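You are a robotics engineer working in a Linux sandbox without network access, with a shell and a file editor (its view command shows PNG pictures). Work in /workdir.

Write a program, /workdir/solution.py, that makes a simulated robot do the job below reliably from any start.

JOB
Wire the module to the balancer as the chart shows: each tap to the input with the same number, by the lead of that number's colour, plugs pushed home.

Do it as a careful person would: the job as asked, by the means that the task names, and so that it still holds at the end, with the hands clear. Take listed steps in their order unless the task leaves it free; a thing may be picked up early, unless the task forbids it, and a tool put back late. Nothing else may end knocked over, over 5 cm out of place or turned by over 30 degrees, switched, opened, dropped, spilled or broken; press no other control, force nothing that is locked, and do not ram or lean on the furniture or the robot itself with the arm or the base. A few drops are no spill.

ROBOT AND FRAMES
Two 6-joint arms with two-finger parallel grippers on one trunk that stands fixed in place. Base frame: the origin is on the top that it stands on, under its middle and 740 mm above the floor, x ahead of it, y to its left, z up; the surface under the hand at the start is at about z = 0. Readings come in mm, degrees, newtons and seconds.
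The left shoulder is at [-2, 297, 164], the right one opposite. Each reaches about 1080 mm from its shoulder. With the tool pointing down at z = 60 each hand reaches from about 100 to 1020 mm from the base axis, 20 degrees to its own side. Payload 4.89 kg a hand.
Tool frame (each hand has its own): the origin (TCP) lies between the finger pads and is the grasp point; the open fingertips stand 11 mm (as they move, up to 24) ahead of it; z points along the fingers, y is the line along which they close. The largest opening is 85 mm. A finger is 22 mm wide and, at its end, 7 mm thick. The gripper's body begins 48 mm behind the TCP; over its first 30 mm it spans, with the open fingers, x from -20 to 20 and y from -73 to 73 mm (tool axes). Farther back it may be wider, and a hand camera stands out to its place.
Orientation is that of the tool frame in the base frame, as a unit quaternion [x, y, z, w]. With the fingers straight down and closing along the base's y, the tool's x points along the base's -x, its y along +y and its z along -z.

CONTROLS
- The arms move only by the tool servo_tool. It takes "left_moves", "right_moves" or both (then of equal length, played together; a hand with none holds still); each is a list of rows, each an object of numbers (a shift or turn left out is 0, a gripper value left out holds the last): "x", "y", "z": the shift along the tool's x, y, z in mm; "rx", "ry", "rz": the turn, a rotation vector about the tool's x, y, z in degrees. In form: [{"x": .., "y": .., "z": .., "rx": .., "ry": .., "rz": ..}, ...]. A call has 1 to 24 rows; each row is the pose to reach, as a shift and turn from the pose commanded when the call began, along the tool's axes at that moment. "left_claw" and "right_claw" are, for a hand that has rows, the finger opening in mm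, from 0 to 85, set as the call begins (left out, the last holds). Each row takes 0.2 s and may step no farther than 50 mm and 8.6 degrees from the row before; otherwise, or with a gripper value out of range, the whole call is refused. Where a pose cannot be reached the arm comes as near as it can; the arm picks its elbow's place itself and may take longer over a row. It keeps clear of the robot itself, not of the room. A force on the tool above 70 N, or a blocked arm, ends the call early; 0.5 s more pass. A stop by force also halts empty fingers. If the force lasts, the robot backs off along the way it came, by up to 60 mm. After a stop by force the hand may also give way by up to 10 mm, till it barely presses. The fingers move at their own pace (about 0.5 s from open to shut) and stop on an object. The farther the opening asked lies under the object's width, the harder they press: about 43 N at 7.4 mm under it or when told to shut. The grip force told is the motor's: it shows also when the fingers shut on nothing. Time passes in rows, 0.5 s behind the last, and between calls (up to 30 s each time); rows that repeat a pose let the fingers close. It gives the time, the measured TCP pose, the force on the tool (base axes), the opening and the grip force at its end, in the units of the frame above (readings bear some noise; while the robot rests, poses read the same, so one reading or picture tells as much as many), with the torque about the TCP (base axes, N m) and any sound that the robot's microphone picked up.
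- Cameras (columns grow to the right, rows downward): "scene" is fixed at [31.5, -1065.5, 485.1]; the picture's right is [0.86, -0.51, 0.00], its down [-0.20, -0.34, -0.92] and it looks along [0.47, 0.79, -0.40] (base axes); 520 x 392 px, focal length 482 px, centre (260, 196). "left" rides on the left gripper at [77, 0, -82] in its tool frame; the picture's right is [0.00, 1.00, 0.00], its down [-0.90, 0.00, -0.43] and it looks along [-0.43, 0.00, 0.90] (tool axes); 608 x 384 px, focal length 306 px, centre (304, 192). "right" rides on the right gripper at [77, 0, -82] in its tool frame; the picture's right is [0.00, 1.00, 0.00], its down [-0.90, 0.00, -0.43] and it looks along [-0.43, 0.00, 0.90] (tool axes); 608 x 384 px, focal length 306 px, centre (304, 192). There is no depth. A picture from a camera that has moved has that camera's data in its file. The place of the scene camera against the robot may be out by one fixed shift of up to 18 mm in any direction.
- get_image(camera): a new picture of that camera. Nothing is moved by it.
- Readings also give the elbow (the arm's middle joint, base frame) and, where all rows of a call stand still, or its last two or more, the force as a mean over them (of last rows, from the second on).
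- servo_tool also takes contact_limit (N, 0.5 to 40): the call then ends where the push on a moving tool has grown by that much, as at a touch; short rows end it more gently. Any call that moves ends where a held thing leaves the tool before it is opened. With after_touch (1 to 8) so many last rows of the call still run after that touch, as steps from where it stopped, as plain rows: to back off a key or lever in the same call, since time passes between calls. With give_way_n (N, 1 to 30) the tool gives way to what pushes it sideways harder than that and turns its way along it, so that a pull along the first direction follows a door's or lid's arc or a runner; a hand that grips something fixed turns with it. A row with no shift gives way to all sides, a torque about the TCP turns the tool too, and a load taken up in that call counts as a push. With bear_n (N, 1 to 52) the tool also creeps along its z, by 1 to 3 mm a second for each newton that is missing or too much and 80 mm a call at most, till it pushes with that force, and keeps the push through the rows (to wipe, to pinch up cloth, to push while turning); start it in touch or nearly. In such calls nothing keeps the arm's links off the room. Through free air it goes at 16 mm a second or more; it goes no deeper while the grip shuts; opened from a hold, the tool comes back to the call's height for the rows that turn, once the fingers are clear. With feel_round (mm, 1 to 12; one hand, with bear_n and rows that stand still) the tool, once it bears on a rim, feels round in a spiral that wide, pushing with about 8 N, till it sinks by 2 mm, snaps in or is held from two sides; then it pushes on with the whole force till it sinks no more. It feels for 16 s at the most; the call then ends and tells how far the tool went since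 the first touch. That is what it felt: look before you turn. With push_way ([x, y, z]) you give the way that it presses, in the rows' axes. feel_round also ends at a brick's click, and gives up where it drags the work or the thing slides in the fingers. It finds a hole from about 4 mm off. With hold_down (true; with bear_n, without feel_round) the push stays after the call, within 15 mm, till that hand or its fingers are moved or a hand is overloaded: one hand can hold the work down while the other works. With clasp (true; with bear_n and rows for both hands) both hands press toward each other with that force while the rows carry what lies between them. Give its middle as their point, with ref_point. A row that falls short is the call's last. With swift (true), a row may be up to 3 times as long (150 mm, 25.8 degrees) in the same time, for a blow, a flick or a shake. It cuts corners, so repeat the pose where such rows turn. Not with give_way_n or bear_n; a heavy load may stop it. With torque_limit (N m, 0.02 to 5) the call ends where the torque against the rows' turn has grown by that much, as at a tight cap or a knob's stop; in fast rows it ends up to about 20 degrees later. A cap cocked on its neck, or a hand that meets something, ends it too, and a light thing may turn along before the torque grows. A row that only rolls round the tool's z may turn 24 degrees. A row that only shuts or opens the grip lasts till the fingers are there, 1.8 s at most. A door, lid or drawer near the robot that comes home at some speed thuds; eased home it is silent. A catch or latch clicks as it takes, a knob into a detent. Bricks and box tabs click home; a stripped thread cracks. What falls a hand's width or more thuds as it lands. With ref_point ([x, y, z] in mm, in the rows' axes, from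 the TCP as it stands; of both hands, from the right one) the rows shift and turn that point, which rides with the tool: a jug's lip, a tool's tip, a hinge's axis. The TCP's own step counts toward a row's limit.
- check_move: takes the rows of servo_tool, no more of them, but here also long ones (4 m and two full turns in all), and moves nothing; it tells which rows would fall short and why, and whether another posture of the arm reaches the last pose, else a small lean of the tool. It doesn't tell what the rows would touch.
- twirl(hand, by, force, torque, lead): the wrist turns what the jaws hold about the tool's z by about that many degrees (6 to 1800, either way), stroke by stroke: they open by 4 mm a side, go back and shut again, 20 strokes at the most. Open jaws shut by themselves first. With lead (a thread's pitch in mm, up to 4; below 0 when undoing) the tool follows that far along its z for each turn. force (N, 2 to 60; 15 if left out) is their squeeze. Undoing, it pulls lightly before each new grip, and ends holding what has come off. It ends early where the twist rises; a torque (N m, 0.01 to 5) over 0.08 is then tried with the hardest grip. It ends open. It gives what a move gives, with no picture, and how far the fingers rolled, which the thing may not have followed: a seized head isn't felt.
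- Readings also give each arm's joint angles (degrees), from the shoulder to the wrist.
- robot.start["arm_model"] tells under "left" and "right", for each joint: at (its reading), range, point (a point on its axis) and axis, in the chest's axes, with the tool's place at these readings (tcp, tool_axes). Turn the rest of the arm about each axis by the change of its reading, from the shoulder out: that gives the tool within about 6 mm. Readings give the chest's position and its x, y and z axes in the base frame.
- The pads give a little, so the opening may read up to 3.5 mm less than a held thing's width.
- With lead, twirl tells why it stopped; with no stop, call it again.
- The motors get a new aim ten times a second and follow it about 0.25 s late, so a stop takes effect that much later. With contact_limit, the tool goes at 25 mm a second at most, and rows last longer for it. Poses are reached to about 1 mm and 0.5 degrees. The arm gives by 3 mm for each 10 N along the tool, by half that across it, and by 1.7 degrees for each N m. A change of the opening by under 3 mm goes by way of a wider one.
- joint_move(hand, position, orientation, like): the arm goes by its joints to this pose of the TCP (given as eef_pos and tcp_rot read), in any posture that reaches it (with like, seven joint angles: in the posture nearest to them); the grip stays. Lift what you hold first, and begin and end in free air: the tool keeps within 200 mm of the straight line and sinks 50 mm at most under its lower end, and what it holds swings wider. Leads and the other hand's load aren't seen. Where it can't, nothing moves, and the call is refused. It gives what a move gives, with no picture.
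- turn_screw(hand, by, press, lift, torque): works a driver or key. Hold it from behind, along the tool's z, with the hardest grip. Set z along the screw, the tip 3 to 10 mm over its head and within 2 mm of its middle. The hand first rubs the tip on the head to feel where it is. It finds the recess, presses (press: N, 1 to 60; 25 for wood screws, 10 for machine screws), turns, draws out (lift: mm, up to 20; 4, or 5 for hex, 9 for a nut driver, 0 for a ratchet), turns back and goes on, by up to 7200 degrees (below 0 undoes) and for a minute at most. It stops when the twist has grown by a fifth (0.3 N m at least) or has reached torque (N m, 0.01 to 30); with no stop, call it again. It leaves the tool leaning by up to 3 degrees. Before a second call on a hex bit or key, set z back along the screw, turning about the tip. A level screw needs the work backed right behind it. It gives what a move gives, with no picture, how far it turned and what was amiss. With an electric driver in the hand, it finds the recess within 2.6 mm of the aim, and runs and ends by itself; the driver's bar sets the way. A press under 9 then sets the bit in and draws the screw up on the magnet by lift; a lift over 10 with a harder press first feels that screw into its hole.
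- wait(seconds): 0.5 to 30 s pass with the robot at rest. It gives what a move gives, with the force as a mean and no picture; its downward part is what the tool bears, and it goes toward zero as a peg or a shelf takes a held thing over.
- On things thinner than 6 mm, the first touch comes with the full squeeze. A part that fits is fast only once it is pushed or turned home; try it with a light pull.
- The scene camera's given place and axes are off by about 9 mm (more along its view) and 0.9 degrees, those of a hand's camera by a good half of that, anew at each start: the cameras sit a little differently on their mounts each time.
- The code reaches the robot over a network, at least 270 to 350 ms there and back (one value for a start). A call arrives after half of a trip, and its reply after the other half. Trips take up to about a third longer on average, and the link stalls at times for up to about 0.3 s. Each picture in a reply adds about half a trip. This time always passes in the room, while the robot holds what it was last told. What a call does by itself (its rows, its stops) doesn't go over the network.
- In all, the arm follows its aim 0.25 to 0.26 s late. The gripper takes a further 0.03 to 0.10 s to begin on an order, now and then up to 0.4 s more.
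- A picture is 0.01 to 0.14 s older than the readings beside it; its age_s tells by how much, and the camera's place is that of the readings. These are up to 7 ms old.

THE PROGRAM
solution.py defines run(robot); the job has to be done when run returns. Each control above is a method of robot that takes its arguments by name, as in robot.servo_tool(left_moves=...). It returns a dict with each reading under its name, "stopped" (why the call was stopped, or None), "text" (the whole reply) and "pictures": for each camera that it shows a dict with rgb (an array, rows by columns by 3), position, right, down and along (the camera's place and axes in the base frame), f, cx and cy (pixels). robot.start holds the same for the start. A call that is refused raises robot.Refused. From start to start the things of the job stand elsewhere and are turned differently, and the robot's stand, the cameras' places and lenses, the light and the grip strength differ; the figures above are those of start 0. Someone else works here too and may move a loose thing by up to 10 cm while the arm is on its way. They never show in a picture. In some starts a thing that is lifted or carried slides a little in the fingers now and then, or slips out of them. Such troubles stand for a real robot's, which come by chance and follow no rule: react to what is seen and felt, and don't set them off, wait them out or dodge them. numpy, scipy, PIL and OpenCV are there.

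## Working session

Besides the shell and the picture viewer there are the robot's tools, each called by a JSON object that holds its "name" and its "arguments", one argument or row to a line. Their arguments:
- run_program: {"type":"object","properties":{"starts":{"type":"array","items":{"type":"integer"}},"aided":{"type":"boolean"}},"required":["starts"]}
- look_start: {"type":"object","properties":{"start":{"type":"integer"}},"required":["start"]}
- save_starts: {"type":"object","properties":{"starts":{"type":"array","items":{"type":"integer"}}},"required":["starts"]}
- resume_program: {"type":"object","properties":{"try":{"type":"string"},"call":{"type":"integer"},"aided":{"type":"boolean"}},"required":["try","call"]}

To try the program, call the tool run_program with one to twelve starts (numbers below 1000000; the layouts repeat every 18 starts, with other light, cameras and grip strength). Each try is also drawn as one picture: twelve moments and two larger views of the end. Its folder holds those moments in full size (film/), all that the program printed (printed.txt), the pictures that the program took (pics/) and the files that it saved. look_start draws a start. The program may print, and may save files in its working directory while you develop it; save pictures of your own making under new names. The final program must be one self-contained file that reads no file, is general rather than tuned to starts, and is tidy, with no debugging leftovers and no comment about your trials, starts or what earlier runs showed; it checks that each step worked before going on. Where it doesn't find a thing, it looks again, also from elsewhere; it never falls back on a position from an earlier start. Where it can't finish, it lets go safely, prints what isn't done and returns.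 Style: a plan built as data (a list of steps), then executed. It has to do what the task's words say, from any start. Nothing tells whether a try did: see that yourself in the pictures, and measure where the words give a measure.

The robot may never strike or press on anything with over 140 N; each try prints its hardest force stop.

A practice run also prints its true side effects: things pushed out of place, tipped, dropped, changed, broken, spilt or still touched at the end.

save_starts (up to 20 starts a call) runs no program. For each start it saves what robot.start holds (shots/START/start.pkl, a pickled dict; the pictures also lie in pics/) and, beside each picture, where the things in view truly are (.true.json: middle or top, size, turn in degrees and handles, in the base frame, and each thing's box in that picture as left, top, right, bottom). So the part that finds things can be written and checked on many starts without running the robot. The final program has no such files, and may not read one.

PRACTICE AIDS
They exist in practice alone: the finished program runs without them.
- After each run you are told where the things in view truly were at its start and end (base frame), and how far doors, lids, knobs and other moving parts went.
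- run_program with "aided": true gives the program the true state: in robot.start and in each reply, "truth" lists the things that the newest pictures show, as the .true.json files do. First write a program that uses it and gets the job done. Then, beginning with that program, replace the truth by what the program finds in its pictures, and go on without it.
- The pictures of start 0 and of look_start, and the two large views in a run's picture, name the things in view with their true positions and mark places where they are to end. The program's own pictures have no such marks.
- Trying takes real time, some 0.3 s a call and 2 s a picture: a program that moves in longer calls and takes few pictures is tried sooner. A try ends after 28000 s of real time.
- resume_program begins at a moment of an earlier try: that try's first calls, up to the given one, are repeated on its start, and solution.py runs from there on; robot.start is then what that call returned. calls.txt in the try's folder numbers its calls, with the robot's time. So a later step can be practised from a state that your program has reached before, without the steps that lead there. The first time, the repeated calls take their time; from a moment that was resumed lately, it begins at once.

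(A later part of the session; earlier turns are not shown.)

{"name": "run_program", "arguments": {
  "starts": [1000,1001,1002,1003,1004,1005,1006,1007,1008,1009,1010],
  "aided": false
}}

```text
start 1000: the program ran to its end; ended at 4324 s after 2139 calls; force stops 0; side effects: none; picture: runs/039_start1000/film.png
truly, at the start (base frame, mm): black lead middle [307.0, 293.0, 17.0]; black plug middle [480.0, 251.0, 31.0], turned 90.0 degrees; brown lead middle [335.0, 355.0, 8.0]; brown plug middle [480.0, 293.0, 31.0], turned 90.0 degrees; red lead middle [295.0, 122.0, 13.0]; red plug middle [392.0, 122.0, 7.0], turned -76.0 degrees; orange lead middle [330.0, 215.0, 14.0]; orange plug middle [480.0, 209.0, 31.0], turned 90.0 degrees; orange plug middle [211.0, 197.0, 8.0], turned -81.0 degrees; yellow lead middle [329.0, -323.0, 17.0]; yellow plug middle [480.0, -309.0, 31.0], turned 90.0 degrees; yellow plug middle [217.0, -283.0, 8.0], turned 60.0 degrees; green lead middle [290.0, -238.0, 15.0]; green plug middle [402.0, -232.0, 7.0], turned 111.0 degrees; green plug middle [154.0, -193.0, 7.0], turned 83.0 degrees; blue lead middle [379.0, -405.0, 12.0]
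truly, at the end (base frame, mm): black lead middle [406.0, 86.0, 40.0]; black plug middle [275.0, 58.0, 62.0], turned -34.0 degrees; black plug middle [462.0, 53.0, 107.0], turned -156.0 degrees; brown lead middle [376.0, 20.0, 48.0]; brown plug middle [275.0, 27.0, 62.0], turned -36.0 degrees; brown plug middle [455.0, 23.0, 107.0], turned -155.0 degrees; red lead middle [360.0, 26.0, 67.0]; red plug middle [275.0, -3.0, 62.0], turned -34.0 degrees; red plug middle [448.0, -7.0, 107.0], turned -158.0 degrees; orange lead middle [386.0, -2.0, 67.0]; orange plug middle [275.0, -34.0, 62.0], turned -45.0 degrees; orange plug middle [441.0, -38.0, 107.0], turned -160.0 degrees; yellow lead middle [372.0, -121.0, 114.0]; yellow plug middle [275.0, -65.0, 62.0], turned -146.0 degrees; yellow plug middle [435.0, -68.0, 107.0], turned -46.0 degrees; green lead middle [328.0, -181.0, 91.0]
clear lead 3: the plug slipped in the left hand
wire lead 3: the left hand was stopped on its way
wire lead 3: the plug slipped in the left hand
wire lead 3: the right hand was stopped on its way
wire lead 3: the plug slipped in the right hand
wire lead 3: the right hand was stopped on its way
wire lead 3: the plug slipped in the left hand
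wire lead 8: the fingers shut to 0.0 mm
wire lead 8: the fingers shut to 1.1 mm
wire lead 7: the right hand was stopped on its way
wire lead 6: the left hand was stopped on its way
wire lead 6: the plug slipped in the right hand
wire lead 6: the right hand was stopped on its way
All eight leads are wired.

start 1001: the program ran to its end; ended at 3294 s after 1613 calls; force stops 0; side effects: none; picture: runs/039_start1001/film.png
truly, at the start (base frame, mm): black lead middle [328.0, 351.0, 19.0]; black plug middle [480.0, 301.0, 31.0], turned 90.0 degrees; black plug middle [236.0, 304.0, 31.0], turned -118.0 degrees; brown lead middle [368.0, 382.0, 11.0]; brown plug middle [531.0, 303.0, 8.0], turned -158.0 degrees; brown plug middle [243.0, 411.0, 7.0], turned 120.0 degrees; red lead middle [356.0, 226.0, 8.0]; red plug middle [375.0, 155.0, 7.0], turned -167.0 degrees; red plug middle [321.0, 173.0, 7.0], turned -2.0 degrees; orange lead middle [343.0, 249.0, 17.0]; orange plug middle [504.0, 254.0, 31.0], turned 94.0 degrees; orange plug middle [237.0, 234.0, 31.0], turned -19.0 degrees; yellow lead middle [302.0, -283.0, 22.0]; yellow plug middle [480.0, -259.0, 31.0], turned 90.0 degrees; yellow plug middle [199.0, -285.0, 7.0], turned -9.0 degrees; green lead middle [274.0, -51.0, 36.0]
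truly, at the end (base frame, mm): black lead middle [394.0, 160.0, 41.0]; black plug middle [275.0, 108.0, 62.0], turned -31.0 degrees; black plug middle [444.0, 127.0, 107.0], turned -142.0 degrees; brown lead middle [367.0, 116.0, 53.0]; brown plug middle [275.0, 77.0, 62.0], turned -36.0 degrees; brown plug middle [444.0, 96.0, 107.0], turned -142.0 degrees; red lead middle [339.0, 97.0, 73.0]; red plug middle [275.0, 46.0, 62.0], turned -136.0 degrees; red plug middle [444.0, 65.0, 107.0], turned -145.0 degrees; orange lead middle [341.0, 61.0, 62.0]; orange plug middle [275.0, 15.0, 62.0], turned 35.0 degrees; orange plug middle [444.0, 34.0, 107.0], turned -147.0 degrees; yellow lead middle [382.0, -60.0, 91.0]; yellow plug middle [275.0, -15.0, 62.0], turned -144.0 degrees; yellow plug middle [444.0, 3.0, 107.0], turned -36.0 degrees; green lead middle [393.0, -76.0, 112.0]
clear lead 3: the left hand was stopped on its way
clear lead 3: the fingers shut to 0.0 mm
clear lead 3: the fingers met something on the way in
clear lead 3: its plug cannot be taken where it lies
All eight leads are wired.

start 1002: the program ran to its end; ended at 6700 s after 2950 calls; force stops 2, the hardest at 70 N; side effects: none; picture: runs/039_start1002/film.png
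truly, at the start (base frame, mm): black lead middle [298.0, 507.0, 17.0]; black plug middle [480.0, 501.0, 31.0], turned 90.0 degrees; black plug middle [190.0, 524.0, 8.0], turned -157.0 degrees; brown lead middle [354.0, 637.0, 5.0]; brown plug middle [526.0, 622.0, 7.0], turned 152.0 degrees; brown plug middle [211.0, 621.0, 7.0], turned -74.0 degrees; red lead middle [301.0, 458.0, 12.0]; red plug middle [371.0, 375.0, 7.0], turned 145.0 degrees; orange lead middle [311.0, 468.0, 21.0]; orange plug middle [480.0, 459.0, 31.0], turned 90.0 degrees; yellow lead middle [314.0, -86.0, 22.0]; yellow plug middle [480.0, -59.0, 31.0], turned 90.0 degrees; yellow plug middle [184.0, -62.0, 7.0], turned 83.0 degrees; green lead middle [333.0, 35.0, 23.0]; green plug middle [451.0, 8.0, 16.0], turned -36.0 degrees; green plug middle [192.0, 76.0, 7.0], turned 91.0 degrees
truly, at the end (base frame, mm): black lead middle [355.0, 375.0, 54.0]; black plug middle [275.0, 309.0, 62.0], turned -34.0 degrees; black plug middle [435.0, 289.0, 107.0], turned -150.0 degrees; brown lead middle [346.0, 293.0, 63.0]; brown plug middle [275.0, 277.0, 62.0], turned 34.0 degrees; brown plug middle [440.0, 258.0, 107.0], turned -146.0 degrees; red lead middle [385.0, 312.0, 89.0]; red plug middle [444.0, 227.0, 107.0], turned 35.0 degrees; red plug middle [275.0, 247.0, 62.0], turned 112.0 degrees; orange lead middle [338.0, 188.0, 74.0]; orange plug middle [275.0, 215.0, 62.0], turned -3.0 degrees; orange plug middle [449.0, 197.0, 107.0], turned -128.0 degrees; yellow lead middle [497.0, 21.0, 79.0]; yellow plug middle [453.0, 166.0, 107.0], turned 153.0 degrees; yellow plug middle [560.0, -57.0, 8.0], turned -109.0 degrees; green lead middle [359.0, 98.0, 78.0]
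wire lead 1: the fingers shut to 0.7 mm
wire lead 3: its plug cannot be taken where it lies
wire lead 4: the right hand was stopped on its way
wire lead 4: the fingers shut to 0.0 mm
wire lead 6: the fingers met something on the way in
wire lead 6: its plug cannot be taken where it lies
wire lead 6: the fingers met something on the way in
wire lead 6: the fingers met something on the way in
wire lead 5: the fingers shut to 19.0 mm
wire lead 5: no loose plug of it was found
wire lead 5: the fingers shut to 19.2 mm
wire lead 5: the fingers shut to 18.9 mm
wire lead 5: its plug cannot be taken where it lies
wire lead 5: the fingers shut to 18.8 mm
wire lead 5: the fingers shut to 18.8 mm
Not done: yellow lead to the balancer

start 1003: the program ran to its end; ended at 2903 s after 1417 calls; force stops 0; side effects: none; picture: runs/039_start1003/film.png
truly, at the start (base frame, mm): black lead middle [426.0, 313.0, 18.0]; black plug middle [547.0, 286.0, 7.0], turned -98.0 degrees; black plug middle [260.0, 301.0, 31.0], turned 90.0 degrees; brown lead middle [417.0, 423.0, 4.0]; brown plug middle [572.0, 387.0, 7.0], turned 139.0 degrees; brown plug middle [278.0, 388.0, 7.0], turned -46.0 degrees; red lead middle [437.0, 268.0, 13.0]; red plug middle [540.0, 191.0, 7.0], turned 89.0 degrees; red plug middle [336.0, 198.0, 7.0], turned 13.0 degrees; orange lead middle [398.0, 323.0, 15.0]; orange plug middle [523.0, 260.0, 14.0], turned 2.0 degrees; orange plug middle [260.0, 259.0, 31.0], turned 90.0 degrees; yellow lead middle [474.0, -250.0, 14.0]; yellow plug middle [613.0, -328.0, 7.0], turned -132.0 degrees; yellow plug middle [339.0, -197.0, 12.0], turned 78.0 degrees; green lead middle [364.0, -210.0, 10.0]
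truly, at the end (base frame, mm): black lead middle [374.0, 32.0, 76.0]; black plug middle [275.0, 108.0, 62.0], turned -115.0 degrees; black plug middle [448.0, 116.0, 107.0], turned -41.0 degrees; brown lead middle [376.0, 37.0, 75.0]; brown plug middle [275.0, 77.0, 62.0], turned -74.0 degrees; brown plug middle [449.0, 85.0, 107.0], turned -140.0 degrees; red lead middle [375.0, 19.0, 78.0]; red plug middle [275.0, 46.0, 62.0], turned -36.0 degrees; red plug middle [450.0, 55.0, 107.0], turned -140.0 degrees; orange lead middle [361.0, -5.0, 67.0]; orange plug middle [275.0, 15.0, 62.0], turned -35.0 degrees; orange plug middle [450.0, 24.0, 107.0], turned -143.0 degrees; yellow lead middle [387.0, -78.0, 89.0]; yellow plug middle [451.0, -7.0, 107.0], turned 156.0 degrees; yellow plug middle [275.0, -15.0, 62.0], turned 33.0 degrees; green lead middle [377.0, -115.0, 75.0]
wire lead 5: no loose plug of it was found
wire lead 5: the fingers met something on the way in
All eight leads are wired.

start 1004: the program ran to its end; ended at 2930 s after 1407 calls; force stops 0; side effects: none; picture: runs/039_start1004/film.png
truly, at the start (base frame, mm): black lead middle [340.0, 343.0, 14.0]; black plug middle [480.0, 301.0, 31.0], turned 90.0 degrees; black plug middle [207.0, 273.0, 8.0], turned 13.0 degrees; brown lead middle [408.0, 364.0, 4.0]; brown plug middle [579.0, 358.0, 7.0], turned -139.0 degrees; red lead middle [263.0, 165.0, 12.0]; red plug middle [369.0, 107.0, 7.0], turned -132.0 degrees; red plug middle [122.0, 165.0, 7.0], turned -15.0 degrees; orange lead middle [335.0, 231.0, 24.0]; orange plug middle [504.0, 249.0, 31.0], turned -169.0 degrees; orange plug middle [163.0, 246.0, 7.0], turned 120.0 degrees; yellow lead middle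 [338.0, -294.0, 16.0]; yellow plug middle [480.0, -259.0, 31.0], turned 90.0 degrees; yellow plug middle [220.0, -262.0, 7.0], turned 48.0 degrees; green lead middle [454.0, -239.0, 30.0]; green plug middle [521.0, -191.0, 7.0], turned 146.0 degrees
truly, at the end (base frame, mm): black lead middle [396.0, 136.0, 54.0]; black plug middle [275.0, 109.0, 62.0], turned -35.0 degrees; black plug middle [465.0, 108.0, 107.0], turned -151.0 degrees; brown lead middle [356.0, 120.0, 56.0]; brown plug middle [275.0, 77.0, 62.0], turned -35.0 degrees; brown plug middle [465.0, 77.0, 107.0], turned -147.0 degrees; red lead middle [376.0, 26.0, 68.0]; red plug middle [275.0, 46.0, 62.0], turned -35.0 degrees; red plug middle [465.0, 46.0, 107.0], turned -143.0 degrees; orange lead middle [406.0, 17.0, 86.0]; orange plug middle [275.0, 15.0, 62.0], turned -34.0 degrees; orange plug middle [465.0, 15.0, 107.0], turned -146.0 degrees; yellow lead middle [383.0, -77.0, 63.0]; yellow plug middle [275.0, -15.0, 62.0], turned -147.0 degrees; yellow plug middle [465.0, -16.0, 107.0], turned -34.0 degrees; green lead middle [354.0, -86.0, 62.0]
wire lead 8: the fingers shut to 2.3 mm
wire lead 8: the right hand was stopped on its way
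wire lead 5: the plug slipped in the right hand
wire lead 1: the fingers met something on the way in
All eight leads are wired.

start 1005: the program ran to its end; ended at 3592 s after 1698 calls; force stops 0; side effects: none; picture: runs/039_start1005/film.png
truly, at the start (base frame, mm): black lead middle [224.0, 165.0, 13.0]; black plug middle [396.0, 229.0, 7.0], turned -170.0 degrees; brown lead middle [327.0, 370.0, 15.0]; brown plug middle [496.0, 406.0, 7.0], turned -52.0 degrees; red lead middle [369.0, 238.0, 15.0]; red plug middle [493.0, 180.0, 19.0], turned 39.0 degrees; orange lead middle [359.0, 261.0, 23.0]; orange plug middle [507.0, 248.0, 30.0], turned -76.0 degrees; yellow lead middle [294.0, -254.0, 22.0]; yellow plug middle [480.0, -259.0, 31.0], turned 90.0 degrees; green lead middle [310.0, -224.0, 15.0]; green plug middle [428.0, -230.0, 7.0], turned -79.0 degrees; blue lead middle [346.0, -425.0, 8.0]; blue plug middle [480.0, -343.0, 31.0], turned 90.0 degrees; blue plug middle [211.0, -382.0, 7.0], turned 103.0 degrees; white lead middle [319.0, -326.0, 18.0]
truly, at the end (base frame, mm): black lead middle [351.0, 179.0, 52.0]; black plug middle [445.0, 129.0, 107.0], turned 47.0 degrees; black plug middle [275.0, 108.0, 62.0], turned 143.0 degrees; brown lead middle [339.0, 134.0, 69.0]; brown plug middle [275.0, 77.0, 62.0], turned 34.0 degrees; brown plug middle [444.0, 98.0, 107.0], turned -148.0 degrees; red lead middle [375.0, 110.0, 83.0]; red plug middle [443.0, 67.0, 107.0], turned 39.0 degrees; red plug middle [275.0, 46.0, 62.0], turned 146.0 degrees; orange lead middle [359.0, 103.0, 92.0]; orange plug middle [275.0, 15.0, 62.0], turned -34.0 degrees; orange plug middle [442.0, 36.0, 107.0], turned -147.0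 degrees; yellow lead middle [384.0, -76.0, 79.0]; yellow plug middle [275.0, -15.0, 62.0], turned -146.0 degrees; yellow plug middle [441.0, 5.0, 107.0], turned -36.0 degrees; green lead middle [385.0, -120.0, 77.0]
wire lead 2: the fingers shut to 0.0 mm
wire lead 2: the fingers shut to 0.0 mm
wire lead 4: its plug cannot be taken where it lies
wire lead 4: the plug is not seen in the hand
wire lead 8: the fingers shut to 0.1 mm
wire lead 8: the fingers shut to 0.8 mm
All eight leads are wired.

start 1006: the program ran to its end; ended at 3195 s after 1605 calls; force stops 1, the hardest at 70 N; side effects: none; picture: runs/039_start1006/film.png
truly, at the start (base frame, mm): black lead middle [405.0, 245.0, 16.0]; black plug middle [556.0, 194.0, 8.0], turned 166.0 degrees; black plug middle [260.0, 201.0, 31.0], turned 90.0 degrees; brown lead middle [370.0, 324.0, 9.0]; brown plug middle [490.0, 279.0, 7.0], turned 100.0 degrees; brown plug middle [260.0, 243.0, 31.0], turned 90.0 degrees; red lead middle [437.0, 90.0, 12.0]; red plug middle [559.0, 98.0, 7.0], turned -148.0 degrees; red plug middle [276.0, 84.0, 9.0], turned -92.0 degrees; orange lead middle [317.0, 65.0, 4.0]; orange plug middle [495.0, 58.0, 7.0], turned -148.0 degrees; orange plug middle [193.0, 103.0, 9.0], turned -141.0 degrees; yellow lead middle [452.0, -362.0, 27.0]; yellow plug middle [575.0, -347.0, 7.0], turned 171.0 degrees; yellow plug middle [260.0, -359.0, 31.0], turned 90.0 degrees; green lead middle [448.0, -267.0, 12.0]
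truly, at the end (base frame, mm): black lead middle [352.0, -20.0, 48.0]; black plug middle [275.0, 8.0, 62.0], turned -35.0 degrees; black plug middle [436.0, -26.0, 107.0], turned -131.0 degrees; brown lead middle [394.0, -3.0, 62.0]; brown plug middle [275.0, -22.0, 62.0], turned -37.0 degrees; brown plug middle [436.0, -57.0, 107.0], turned -109.0 degrees; red lead middle [312.0, -29.0, 78.0]; red plug middle [275.0, -53.0, 62.0], turned -71.0 degrees; red plug middle [436.0, -88.0, 107.0], turned -143.0 degrees; orange lead middle [351.0, -80.0, 90.0]; orange plug middle [437.0, -119.0, 107.0], turned 41.0 degrees; orange plug middle [275.0, -85.0, 62.0], turned 144.0 degrees; yellow lead middle [316.0, -157.0, 87.0]; yellow plug middle [275.0, -115.0, 62.0], turned -143.0 degrees; yellow plug middle [437.0, -150.0, 107.0], turned -35.0 degrees; green lead middle [388.0, -221.0, 94.0]
wire lead 7: the fingers met something on the way in
wire lead 7: the fingers met something on the way in
wire lead 7: the fingers met something on the way in
wire lead 7: its plug cannot be taken where it lies
wire lead 7: the fingers met something on the way in
wire lead 7: the fingers met something on the way in
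wire lead 7: the fingers met something on the way in
wire lead 7: its plug cannot be taken where it lies
All eight leads are wired.

start 1007: the program did not end by itself; ended at 167 s after 102 calls; force stops 0; side effects: the physics blew up; tap lead yellow is still touched; tap lead green is still touched; pressed on the robot itself with the arm or base; pressed on bench with the arm or base; pressed on cell tray with the arm or base; picture: runs/039_start1007/film.png
truly, at the start (base frame, mm): black lead middle [356.0, 278.0, 15.0]; black plug middle [210.0, 251.0, 31.0], turned 90.0 degrees; brown lead middle [366.0, 370.0, 16.0]; brown plug middle [460.0, 376.0, 7.0], turned -25.0 degrees; brown plug middle [204.0, 341.0, 7.0], turned -82.0 degrees; red lead middle [441.0, 205.0, 14.0]; red plug middle [576.0, 232.0, 7.0], turned 82.0 degrees; red plug middle [359.0, 147.0, 8.0], turned -63.0 degrees; orange lead middle [400.0, 190.0, 21.0]; orange plug middle [517.0, 206.0, 8.0], turned -15.0 degrees; orange plug middle [210.0, 209.0, 31.0], turned 90.0 degrees; yellow lead middle [376.0, -309.0, 17.0]; yellow plug middle [523.0, -259.0, 7.0], turned 151.0 degrees; yellow plug middle [210.0, -309.0, 31.0], turned 90.0 degrees; green lead middle [411.0, -191.0, 15.0]; green plug middle [511.0, -180.0, 7.0], turned 155.0 degrees

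start 1008: the program ran to its end; ended at 3426 s after 1704 calls; force stops 0; side effects: none; picture: runs/039_start1008/film.png
truly, at the start (base frame, mm): black lead middle [334.0, 79.0, 18.0]; black plug middle [504.0, 103.0, 31.0], turned 148.0 degrees; black plug middle [214.0, 115.0, 7.0], turned -129.0 degrees; brown lead middle [420.0, 207.0, 4.0]; brown plug middle [539.0, 188.0, 9.0], turned -52.0 degrees; brown plug middle [284.0, 283.0, 7.0], turned -123.0 degrees; red lead middle [399.0, 62.0, 18.0]; red plug middle [532.0, 23.0, 14.0], turned 133.0 degrees; red plug middle [260.0, 17.0, 31.0], turned 90.0 degrees; orange lead middle [432.0, 62.0, 18.0]; orange plug middle [531.0, 49.0, 8.0], turned -34.0 degrees; orange plug middle [260.0, 59.0, 31.0], turned 90.0 degrees; yellow lead middle [348.0, -516.0, 15.0]; yellow plug middle [480.0, -459.0, 31.0], turned 90.0 degrees; yellow plug middle [204.0, -484.0, 8.0], turned -16.0 degrees; green lead middle [520.0, -397.0, 21.0]
truly, at the end (base frame, mm): black lead middle [332.0, -28.0, 56.0]; black plug middle [454.0, -52.0, 107.0], turned 69.0 degrees; black plug middle [275.0, -92.0, 62.0], turned 141.0 degrees; brown lead middle [364.0, -109.0, 51.0]; brown plug middle [275.0, -122.0, 62.0], turned -31.0 degrees; brown plug middle [452.0, -83.0, 107.0], turned -131.0 degrees; red lead middle [352.0, -121.0, 44.0]; red plug middle [275.0, -154.0, 62.0], turned -35.0 degrees; red plug middle [450.0, -114.0, 107.0], turned -113.0 degrees; orange lead middle [346.0, -188.0, 86.0]; orange plug middle [275.0, -184.0, 62.0], turned -34.0 degrees; orange plug middle [448.0, -145.0, 107.0], turned -144.0 degrees; yellow lead middle [374.0, -257.0, 86.0]; yellow plug middle [275.0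, -216.0, 62.0], turned -145.0 degrees; yellow plug middle [447.0, -175.0, 107.0], turned -40.0 degrees; green lead middle [386.0, -284.0, 58.0]
wire lead 3: the fingers shut to 13.0 mm
wire lead 7: the fingers shut to 0.0 mm
wire lead 6: the right hand was stopped on its way
wire lead 6: the right hand was stopped on its way
wire lead 5: its plug cannot be taken where it lies
wire lead 5: the fingers met something on the way in
wire lead 5: the fingers met something on the way in
wire lead 5: the fingers met something on the way in
wire lead 5: its plug cannot be taken where it lies
wire lead 5: its plug cannot be taken where it lies
All eight leads are wired.

start 1009: the program ran to its end; ended at 4585 s after 2151 calls; force stops 1, the hardest at 70 N; side effects: none; picture: runs/039_start1009/film.png
truly, at the start (base frame, mm): black lead middle [288.0, 301.0, 16.0]; black plug middle [430.0, 251.0, 31.0], turned 90.0 degrees; brown lead middle [287.0, 331.0, 15.0]; brown plug middle [430.0, 293.0, 31.0], turned 90.0 degrees; red lead middle [269.0, 188.0, 10.0]; red plug middle [356.0, 199.0, 7.0], turned 41.0 degrees; orange lead middle [298.0, 238.0, 12.0]; orange plug middle [430.0, 209.0, 31.0], turned 90.0 degrees; yellow lead middle [377.0, -319.0, 19.0]; yellow plug middle [501.0, -306.0, 7.0], turned 117.0 degrees; yellow plug middle [210.0, -309.0, 31.0], turned 90.0 degrees; green lead middle [318.0, -304.0, 11.0]; green plug middle [397.0, -316.0, 12.0], turned -63.0 degrees; green plug middle [293.0, -188.0, 7.0], turned 81.0 degrees; blue lead middle [335.0, -439.0, 7.0]; blue plug middle [477.0, -441.0, 11.0], turned 114.0 degrees
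truly, at the end (base frame, mm): black lead middle [312.0, 89.0, 71.0]; black plug middle [225.0, 59.0, 62.0], turned -34.0 degrees; black plug middle [417.0, 12.0, 107.0], turned -150.0 degrees; brown lead middle [316.0, 59.0, 67.0]; brown plug middle [416.0, -19.0, 107.0], turned 33.0 degrees; brown plug middle [225.0, 28.0, 62.0], turned 145.0 degrees; red lead middle [358.0, 36.0, 93.0]; red plug middle [415.0, -50.0, 107.0], turned 31.0 degrees; red plug middle [225.0, -4.0, 62.0], turned 163.0 degrees; orange lead middle [333.0, 31.0, 96.0]; orange plug middle [414.0, -81.0, 107.0], turned 35.0 degrees; orange plug middle [225.0, -35.0, 62.0], turned 146.0 degrees; yellow lead middle [295.0, -127.0, 68.0]; yellow plug middle [225.0, -66.0, 62.0], turned -130.0 degrees; yellow plug middle [413.0, -112.0, 107.0], turned -47.0 degrees; green lead middle [326.0, -182.0, 65.0]
wire lead 2: the fingers met something on the way in
wire lead 3: the left hand was stopped on its way
wire lead 6: the fingers met something on the way in
wire lead 6: the fingers met something on the way in
wire lead 6: the fingers met something on the way in
wire lead 6: the fingers met something on the way in
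wire lead 6: the fingers met something on the way in
wire lead 6: the fingers shut to 5.6 mm
All eight leads are wired.

start 1010: the program ran to its end; ended at 4429 s after 2045 calls; force stops 1, the hardest at 70 N; side effects: none; picture: runs/039_start1010/film.png
truly, at the start (base frame, mm): black lead middle [402.0, 141.0, 15.0]; black plug middle [530.0, 90.0, 7.0], turned 61.0 degrees; black plug middle [236.0, 93.0, 31.0], turned 129.0 degrees; brown lead middle [255.0, 162.0, 5.0]; brown plug middle [373.0, 85.0, 10.0], turned 92.0 degrees; brown plug middle [103.0, 160.0, 7.0], turned -22.0 degrees; red lead middle [407.0, 64.0, 13.0]; red plug middle [538.0, -7.0, 8.0], turned 161.0 degrees; red plug middle [303.0, 39.0, 7.0], turned 160.0 degrees; orange lead middle [314.0, 104.0, 19.0]; orange plug middle [480.0, 59.0, 31.0], turned 90.0 degrees; orange plug middle [215.0, 50.0, 12.0], turned -87.0 degrees; yellow lead middle [413.0, -466.0, 24.0]; yellow plug middle [543.0, -459.0, 7.0], turned 5.0 degrees; yellow plug middle [229.0, -480.0, 11.0], turned -5.0 degrees; green lead middle [275.0, -349.0, 42.0]
truly, at the end (base frame, mm): black lead middle [363.0, -51.0, 72.0]; black plug middle [275.0, -91.0, 62.0], turned -36.0 degrees; black plug middle [442.0, -98.0, 107.0], turned -141.0 degrees; brown lead middle [377.0, -40.0, 78.0]; brown plug middle [445.0, -129.0, 107.0], turned 40.0 degrees; brown plug middle [275.0, -122.0, 62.0], turned 146.0 degrees; red lead middle [367.0, -98.0, 79.0]; red plug middle [447.0, -160.0, 107.0], turned 36.0 degrees; red plug middle [275.0, -153.0, 62.0], turned 145.0 degrees; orange lead middle [361.0, -125.0, 90.0]; orange plug middle [275.0, -184.0, 62.0], turned -35.0 degrees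; orange plug middle [450.0, -191.0, 107.0], turned -133.0 degrees; yellow lead middle [371.0, -293.0, 66.0]; yellow plug middle [275.0, -215.0, 62.0], turned -139.0 degrees; yellow plug middle [452.0, -222.0, 107.0], turned -30.0 degrees; green lead middle [356.0, -279.0, 64.0]
clear lead 5: the fingers shut to 22.5 mm
clear lead 5: the fingers shut to 22.7 mm
clear lead 5: the fingers shut to 20.0 mm
clear lead 5: the fingers shut to 16.2 mm
clear lead 5: the fingers shut to 18.1 mm
wire lead 1: its plug cannot be taken where it lies
wire lead 3: its plug cannot be taken where it lies
wire lead 5: the fingers shut to 17.3 mm
wire lead 5: the fingers shut to 18.0 mm
wire lead 5: the fingers shut to 16.6 mm
wire lead 5: the plug does not come up
wire lead 5: the plug does not come up
wire lead 5: its plug cannot be taken where it lies
wire lead 5: the right hand was stopped on its way
wire lead 5: the right hand was stopped on its way
wire lead 5: the plug does not come up
wire lead 5: the plug does not come up
wire lead 5: the plug does not come up
wire lead 5: its plug cannot be taken where it lies
All eight leads are wired.
```

```bash
cd /workdir && nproc && uptime && for s in runs/039_*; do echo $s $(stat -c '%y' $s/solution.py | cut -c12-19) $(stat -c '%y' $s/printed.txt | cut -c12-19) $(stat -c '%y' $s/film.png | cut -c12-19) $(tail -1 $s/calls.txt) $(ls $s/pics | wc -l); done; ls -l --time-style=full-iso runs/039_start1002/pics | awk 'NR%80==2 {print $7,$9}' | cut -c1-8,19-; ls runs/039_start1002/film; for s in runs/036_* runs/037_*; do echo $s $(stat -c '%y' $s/solution.py | cut -c12-19) $(stat -c '%y' $s/film.png | cut -c12-19) $(tail -1 $s/calls.txt); done
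```

```text
2
 15:45:23 up  4:14,  0 users,  load average: 0.02, 0.03, 0.00
runs/039_start1000 12:18:18 14:07:01 00:00:00 2139 4324.0 s servo_tool 830
runs/039_start1001 12:17:52 13:46:34 00:00:00 1613 3294.2 s servo_tool 652
runs/039_start1002 12:17:51 15:41:08 00:00:00 2950 6700.1 s servo_tool 1224
runs/039_start1003 12:18:21 13:39:19 00:00:00 1417 2902.4 s servo_tool 610
runs/039_start1004 12:18:50 13:35:41 00:00:00 1407 2929.9 s servo_tool 588
runs/039_start1005 12:18:23 13:53:25 00:00:00 1698 3592.1 s servo_tool 766
runs/039_start1006 12:18:52 13:45:26 00:00:00 1605 3194.9 s servo_tool 624
runs/039_start1007 12:19:00 12:19:01 00:00:00 102 167.4 s servo_tool 86
runs/039_start1008 12:17:52 13:52:43 00:00:00 1704 3425.5 s servo_tool 804
runs/039_start1009 12:17:52 14:16:52 00:00:00 2151 4584.6 s servo_tool 780
runs/039_start1010 12:18:29 14:17:09 00:00:00 2045 4429.2 s servo_tool 800
00:00:00 000_left.json
00:00:00 1038_right.json
00:00:00 1219_right.json
00:00:00 136_right.json
00:00:00 1507_right.json
00:00:00 1733_right.json
00:00:00 185_left.json
00:00:00 2147_left.json
00:00:00 2377_left.json
00:00:00 2565_right.json
00:00:00 2745_left.json
00:00:00 294_left.json
00:00:00 402_right.json
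00:00:00 616_left.json
00:00:00 802_left.json
00:00:00 956_left.json
00_0s.png
01_93s.png
02_260s.png
03_650s.png
04_1003s.png
05_1568s.png
06_2377s.png
07_2948s.png
08_3634s.png
09_4468s.png
10_5493s.png
11_6700s.png
runs/036_start100 07:40:12 00:00:00 1741 3702.9 s servo_tool
runs/036_start104 07:39:47 00:00:00 1381 2860.9 s servo_tool
runs/036_start106 07:39:11 00:00:00 2044 4386.9 s servo_tool
runs/036_start90 07:39:15 00:00:00 1431 2959.7 s servo_tool
runs/036_start91 07:40:08 00:00:00 2542 5600.9 s servo_tool
runs/036_start92 07:39:10 00:00:00 2155 4840.9 s servo_tool
runs/036_start93 07:39:10 00:00:00 1585 3520.1 s servo_tool
runs/036_start94 07:40:11 00:00:00 1646 3480.3 s servo_tool
runs/036_start95 07:39:41 00:00:00 166 351.9 s servo_tool
runs/036_start96 07:39:41 00:00:00 1625 3477.2 s servo_tool
runs/036_start97 07:39:39 00:00:00 1292 2688.0 s servo_tool
runs/037_start27 11:52:32 00:00:00 131 215.3 s servo_tool
runs/037_start45 11:52:38 00:00:00 86 144.1 s servo_tool
runs/037_start81 11:52:44 00:00:00 89 156.9 s servo_tool
runs/037_start9 11:52:37 00:00:00 136 210.7 s servo_tool
```

View /workdir/runs/039_start1002/film.png

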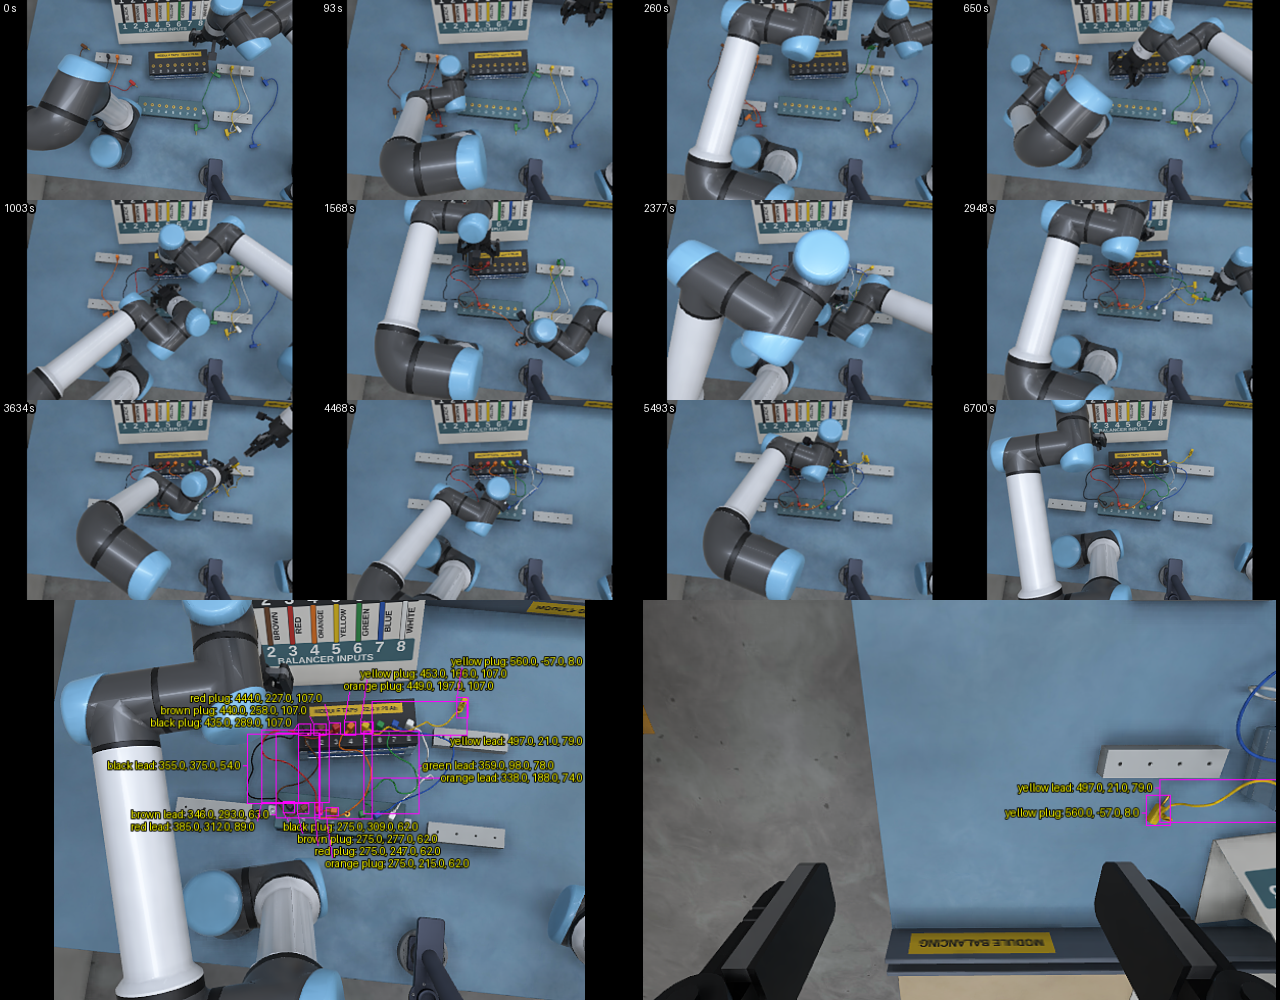

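```bash
cd /workdir && id -un && stat -c '%U %n' runs/037_start27/log.txt solution.py && cmp solution.py runs/039_start1000/solution.py && echo same && python3 - <<'EOF'
import cv2,glob,numpy as np
ims=[]
for s in (1000,1001,1003,1004,1005,1006,1008,1009,1010,1007):
    im=cv2.imread(sorted(glob.glob(f'runs/039_start{s}/film/*.png'))[-1]); im=cv2.resize(im,(520,392),interpolation=cv2.INTER_AREA)
    cv2.putText(im,str(s),(5,20),0,0.7,(255,0,255),2); ims.append(im)
ims+= [ims[0]*0]*2
cv2.imwrite('v/ends.png',np.vstack([np.hstack(ims[k:k+3]) for k in range(0,12,3)]))
EOF
```

```text
agent
agent runs/037_start27/log.txt
agent solution.py
same
```

View /workdir/v/ends.png

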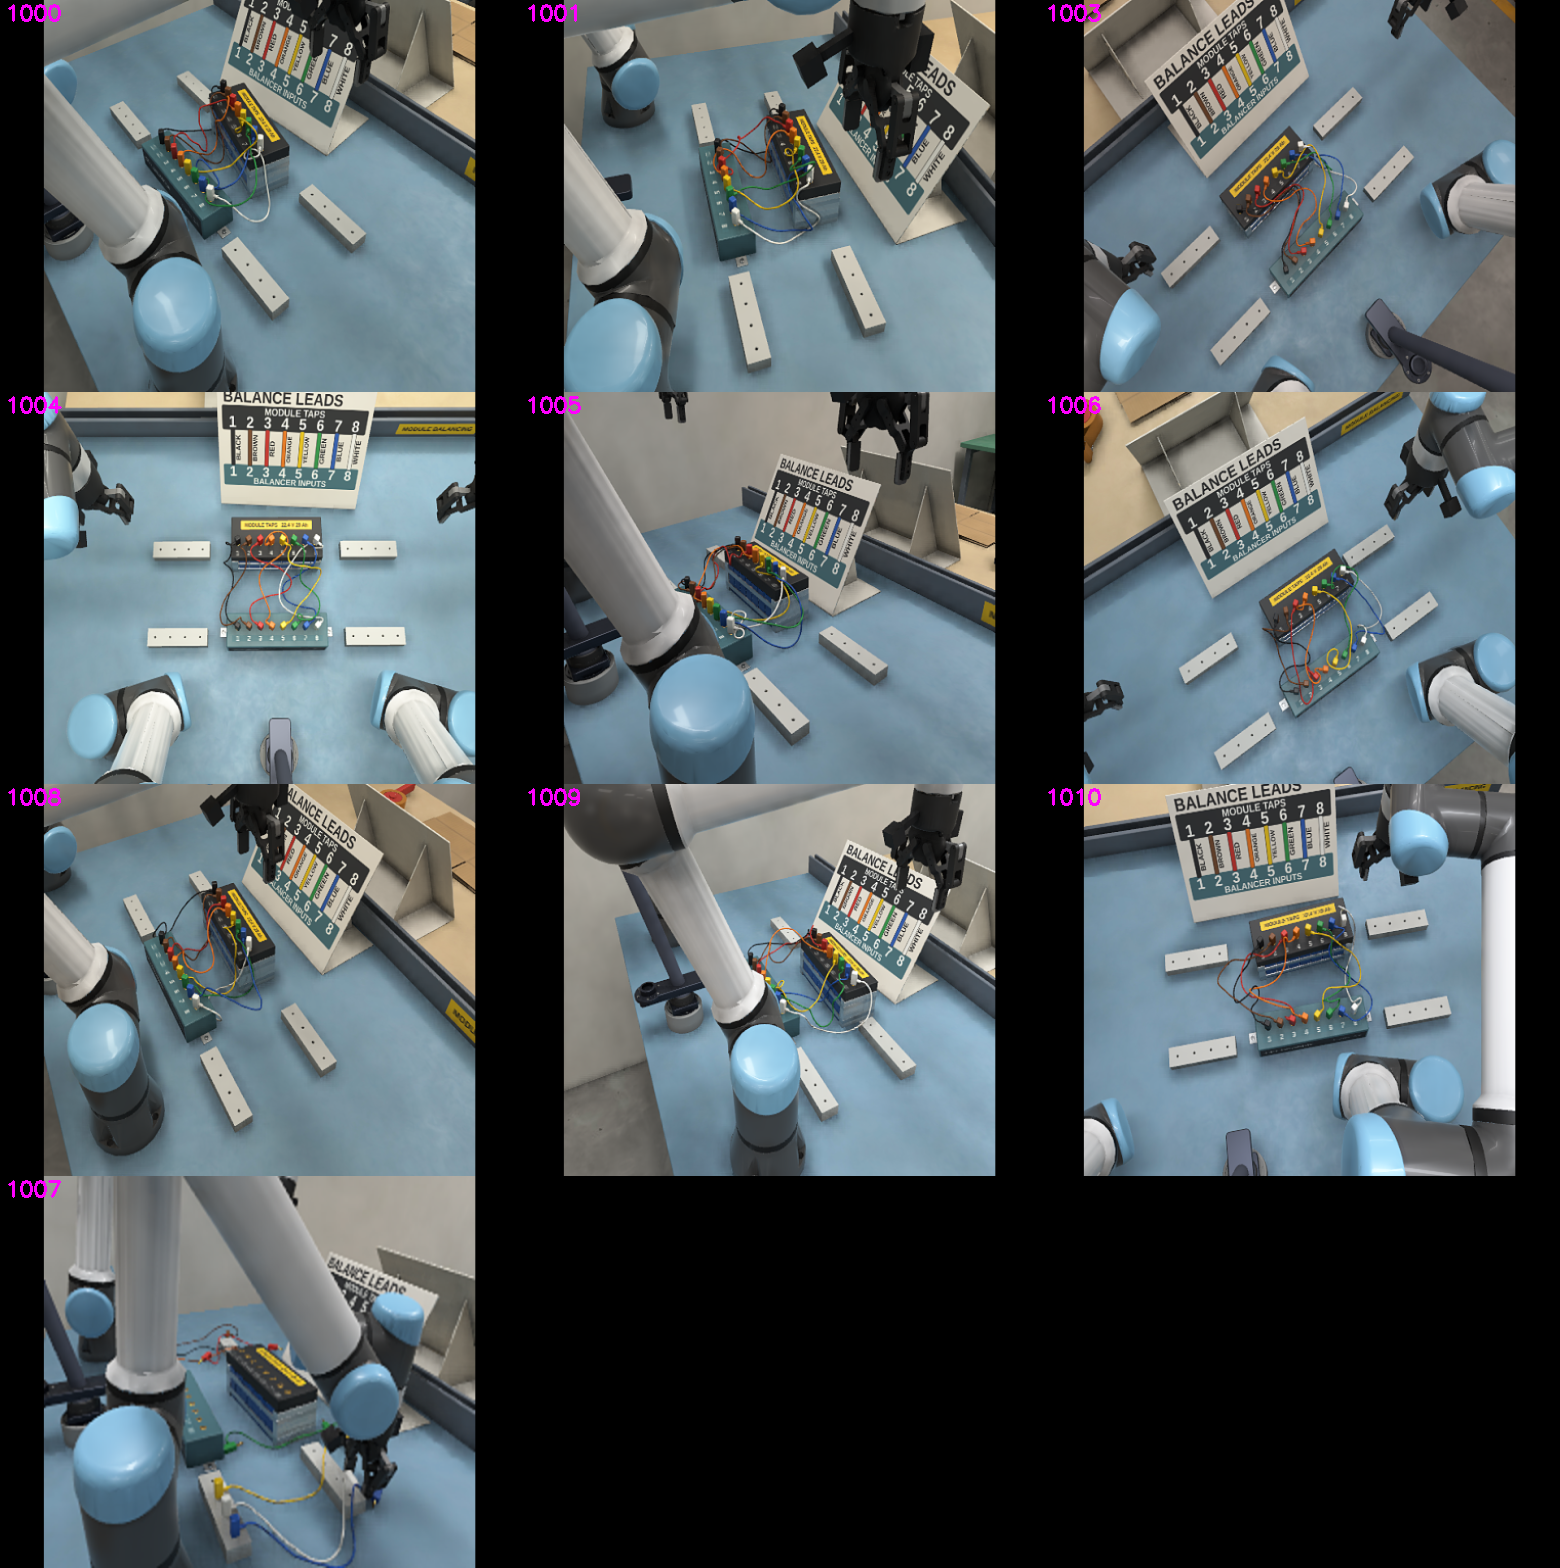

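{"name": "run_program", "arguments": {
  "starts": [1015,1022],
  "aided": false
}}

```text
start 1015: the program ran to its end; ended at 3782 s after 1782 calls; force stops 0; side effects: none; picture: runs/040_start1015/film.png
truly, at the start (base frame, mm): black lead middle [290.0, 293.0, 19.0]; black plug middle [480.0, 301.0, 31.0], turned 90.0 degrees; black plug middle [164.0, 311.0, 8.0], turned -143.0 degrees; brown lead middle [357.0, 418.0, 8.0]; brown plug middle [480.0, 343.0, 31.0], turned 90.0 degrees; brown plug middle [207.0, 389.0, 7.0], turned 38.0 degrees; red lead middle [257.0, 110.0, 3.0]; red plug middle [386.0, 71.0, 8.0], turned -168.0 degrees; orange lead middle [278.0, 232.0, 11.0]; orange plug middle [381.0, 202.0, 7.0], turned -113.0 degrees; orange plug middle [171.0, 224.0, 8.0], turned -56.0 degrees; yellow lead middle [370.0, -318.0, 12.0]; yellow plug middle [480.0, -259.0, 31.0], turned 90.0 degrees; yellow plug middle [260.0, -259.0, 31.0], turned 90.0 degrees; green lead middle [388.0, -151.0, 9.0]; green plug middle [515.0, -166.0, 7.0], turned -115.0 degrees
truly, at the end (base frame, mm): black lead middle [353.0, 133.0, 46.0]; black plug middle [275.0, 108.0, 62.0], turned -28.0 degrees; black plug middle [444.0, 86.0, 107.0], turned -172.0 degrees; brown lead middle [358.0, 67.0, 51.0]; brown plug middle [275.0, 78.0, 62.0], turned -36.0 degrees; brown plug middle [431.0, 58.0, 107.0], turned -167.0 degrees; red lead middle [364.0, 66.0, 58.0]; red plug middle [275.0, 47.0, 62.0], turned -35.0 degrees; red plug middle [418.0, 30.0, 107.0], turned -172.0 degrees; orange lead middle [344.0, 85.0, 122.0]; orange plug middle [404.0, 2.0, 107.0], turned 14.0 degrees; orange plug middle [275.0, 15.0, 62.0], turned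 146.0 degrees; yellow lead middle [278.0, -47.0, 88.0]; yellow plug middle [275.0, -15.0, 62.0], turned -146.0 degrees; yellow plug middle [391.0, -27.0, 107.0], turned -61.0 degrees; green lead middle [313.0, -96.0, 74.0]
wire lead 1: the fingers met something on the way in
wire lead 6: the plug slipped in the left hand
wire lead 6: the left hand was stopped on its way
wire lead 6: the left hand was stopped on its way
All eight leads are wired.

start 1022: the program ran to its end; ended at 3945 s after 2032 calls; force stops 2, the hardest at 70 N; side effects: none; picture: runs/040_start1022/film.png
truly, at the start (base frame, mm): black lead middle [340.0, 343.0, 14.0]; black plug middle [480.0, 301.0, 31.0], turned 90.0 degrees; black plug middle [207.0, 273.0, 8.0], turned 13.0 degrees; brown lead middle [408.0, 364.0, 4.0]; brown plug middle [579.0, 358.0, 7.0], turned -139.0 degrees; brown plug middle [261.0, 395.0, 7.0], turned -140.0 degrees; red lead middle [263.0, 165.0, 12.0]; red plug middle [369.0, 107.0, 7.0], turned -132.0 degrees; red plug middle [122.0, 165.0, 7.0], turned -15.0 degrees; orange lead middle [335.0, 231.0, 24.0]; orange plug middle [504.0, 249.0, 31.0], turned -169.0 degrees; orange plug middle [163.0, 246.0, 7.0], turned 120.0 degrees; yellow lead middle [338.0, -294.0, 16.0]; yellow plug middle [480.0, -259.0, 31.0], turned 90.0 degrees; yellow plug middle [220.0, -262.0, 7.0], turned 48.0 degrees; green lead middle [454.0, -239.0, 30.0]
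truly, at the end (base frame, mm): black lead middle [398.0, 139.0, 56.0]; black plug middle [275.0, 108.0, 62.0], turned -35.0 degrees; black plug middle [465.0, 108.0, 107.0], turned -155.0 degrees; brown lead middle [353.0, 118.0, 66.0]; brown plug middle [275.0, 77.0, 62.0], turned -36.0 degrees; brown plug middle [465.0, 77.0, 107.0], turned -146.0 degrees; red lead middle [379.0, 22.0, 76.0]; red plug middle [275.0, 46.0, 62.0], turned -35.0 degrees; red plug middle [465.0, 46.0, 107.0], turned -140.0 degrees; orange lead middle [414.0, -11.0, 92.0]; orange plug middle [275.0, 15.0, 62.0], turned -35.0 degrees; orange plug middle [465.0, 15.0, 107.0], turned -146.0 degrees; yellow lead middle [380.0, -84.0, 87.0]; yellow plug middle [275.0, -15.0, 62.0], turned -147.0 degrees; yellow plug middle [465.0, -15.0, 107.0], turned -45.0 degrees; green lead middle [360.0, -84.0, 88.0]
wire lead 6: the fingers met something on the way in
wire lead 6: the fingers met something on the way in
All eight leads are wired.
```

```bash
cd /workdir && cat timer.txt; cmp solution.py solution_v14.py && echo same; python3 -c "
import cv2,glob,numpy as np
cv2.imwrite('v/ends2.png',np.hstack([cv2.imread(sorted(glob.glob(f'runs/040_start{s}/film/*.png'))[-1]) for s in (1015,1022)]))"
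```

```text
nohup: failed to run command 'setsid': No such file or directory
same
```

View /workdir/v/ends2.png

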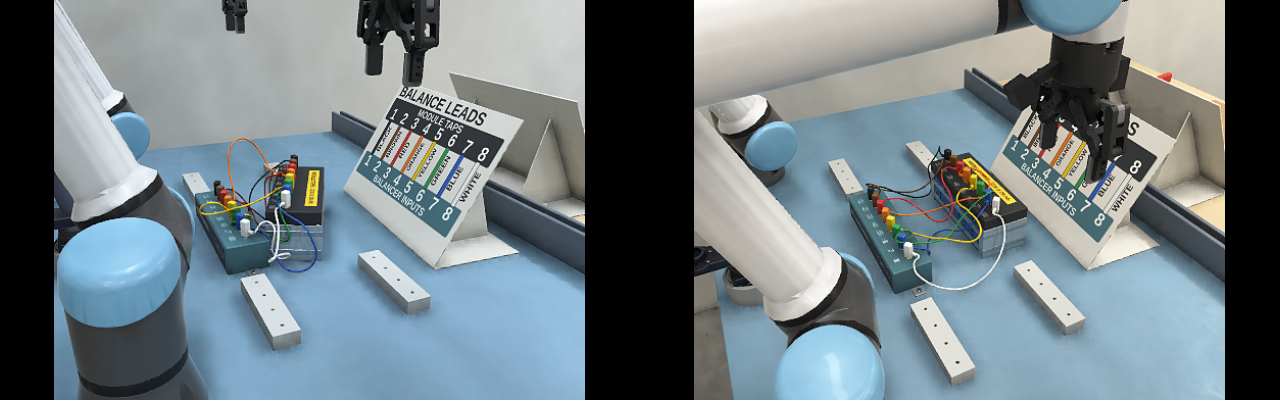

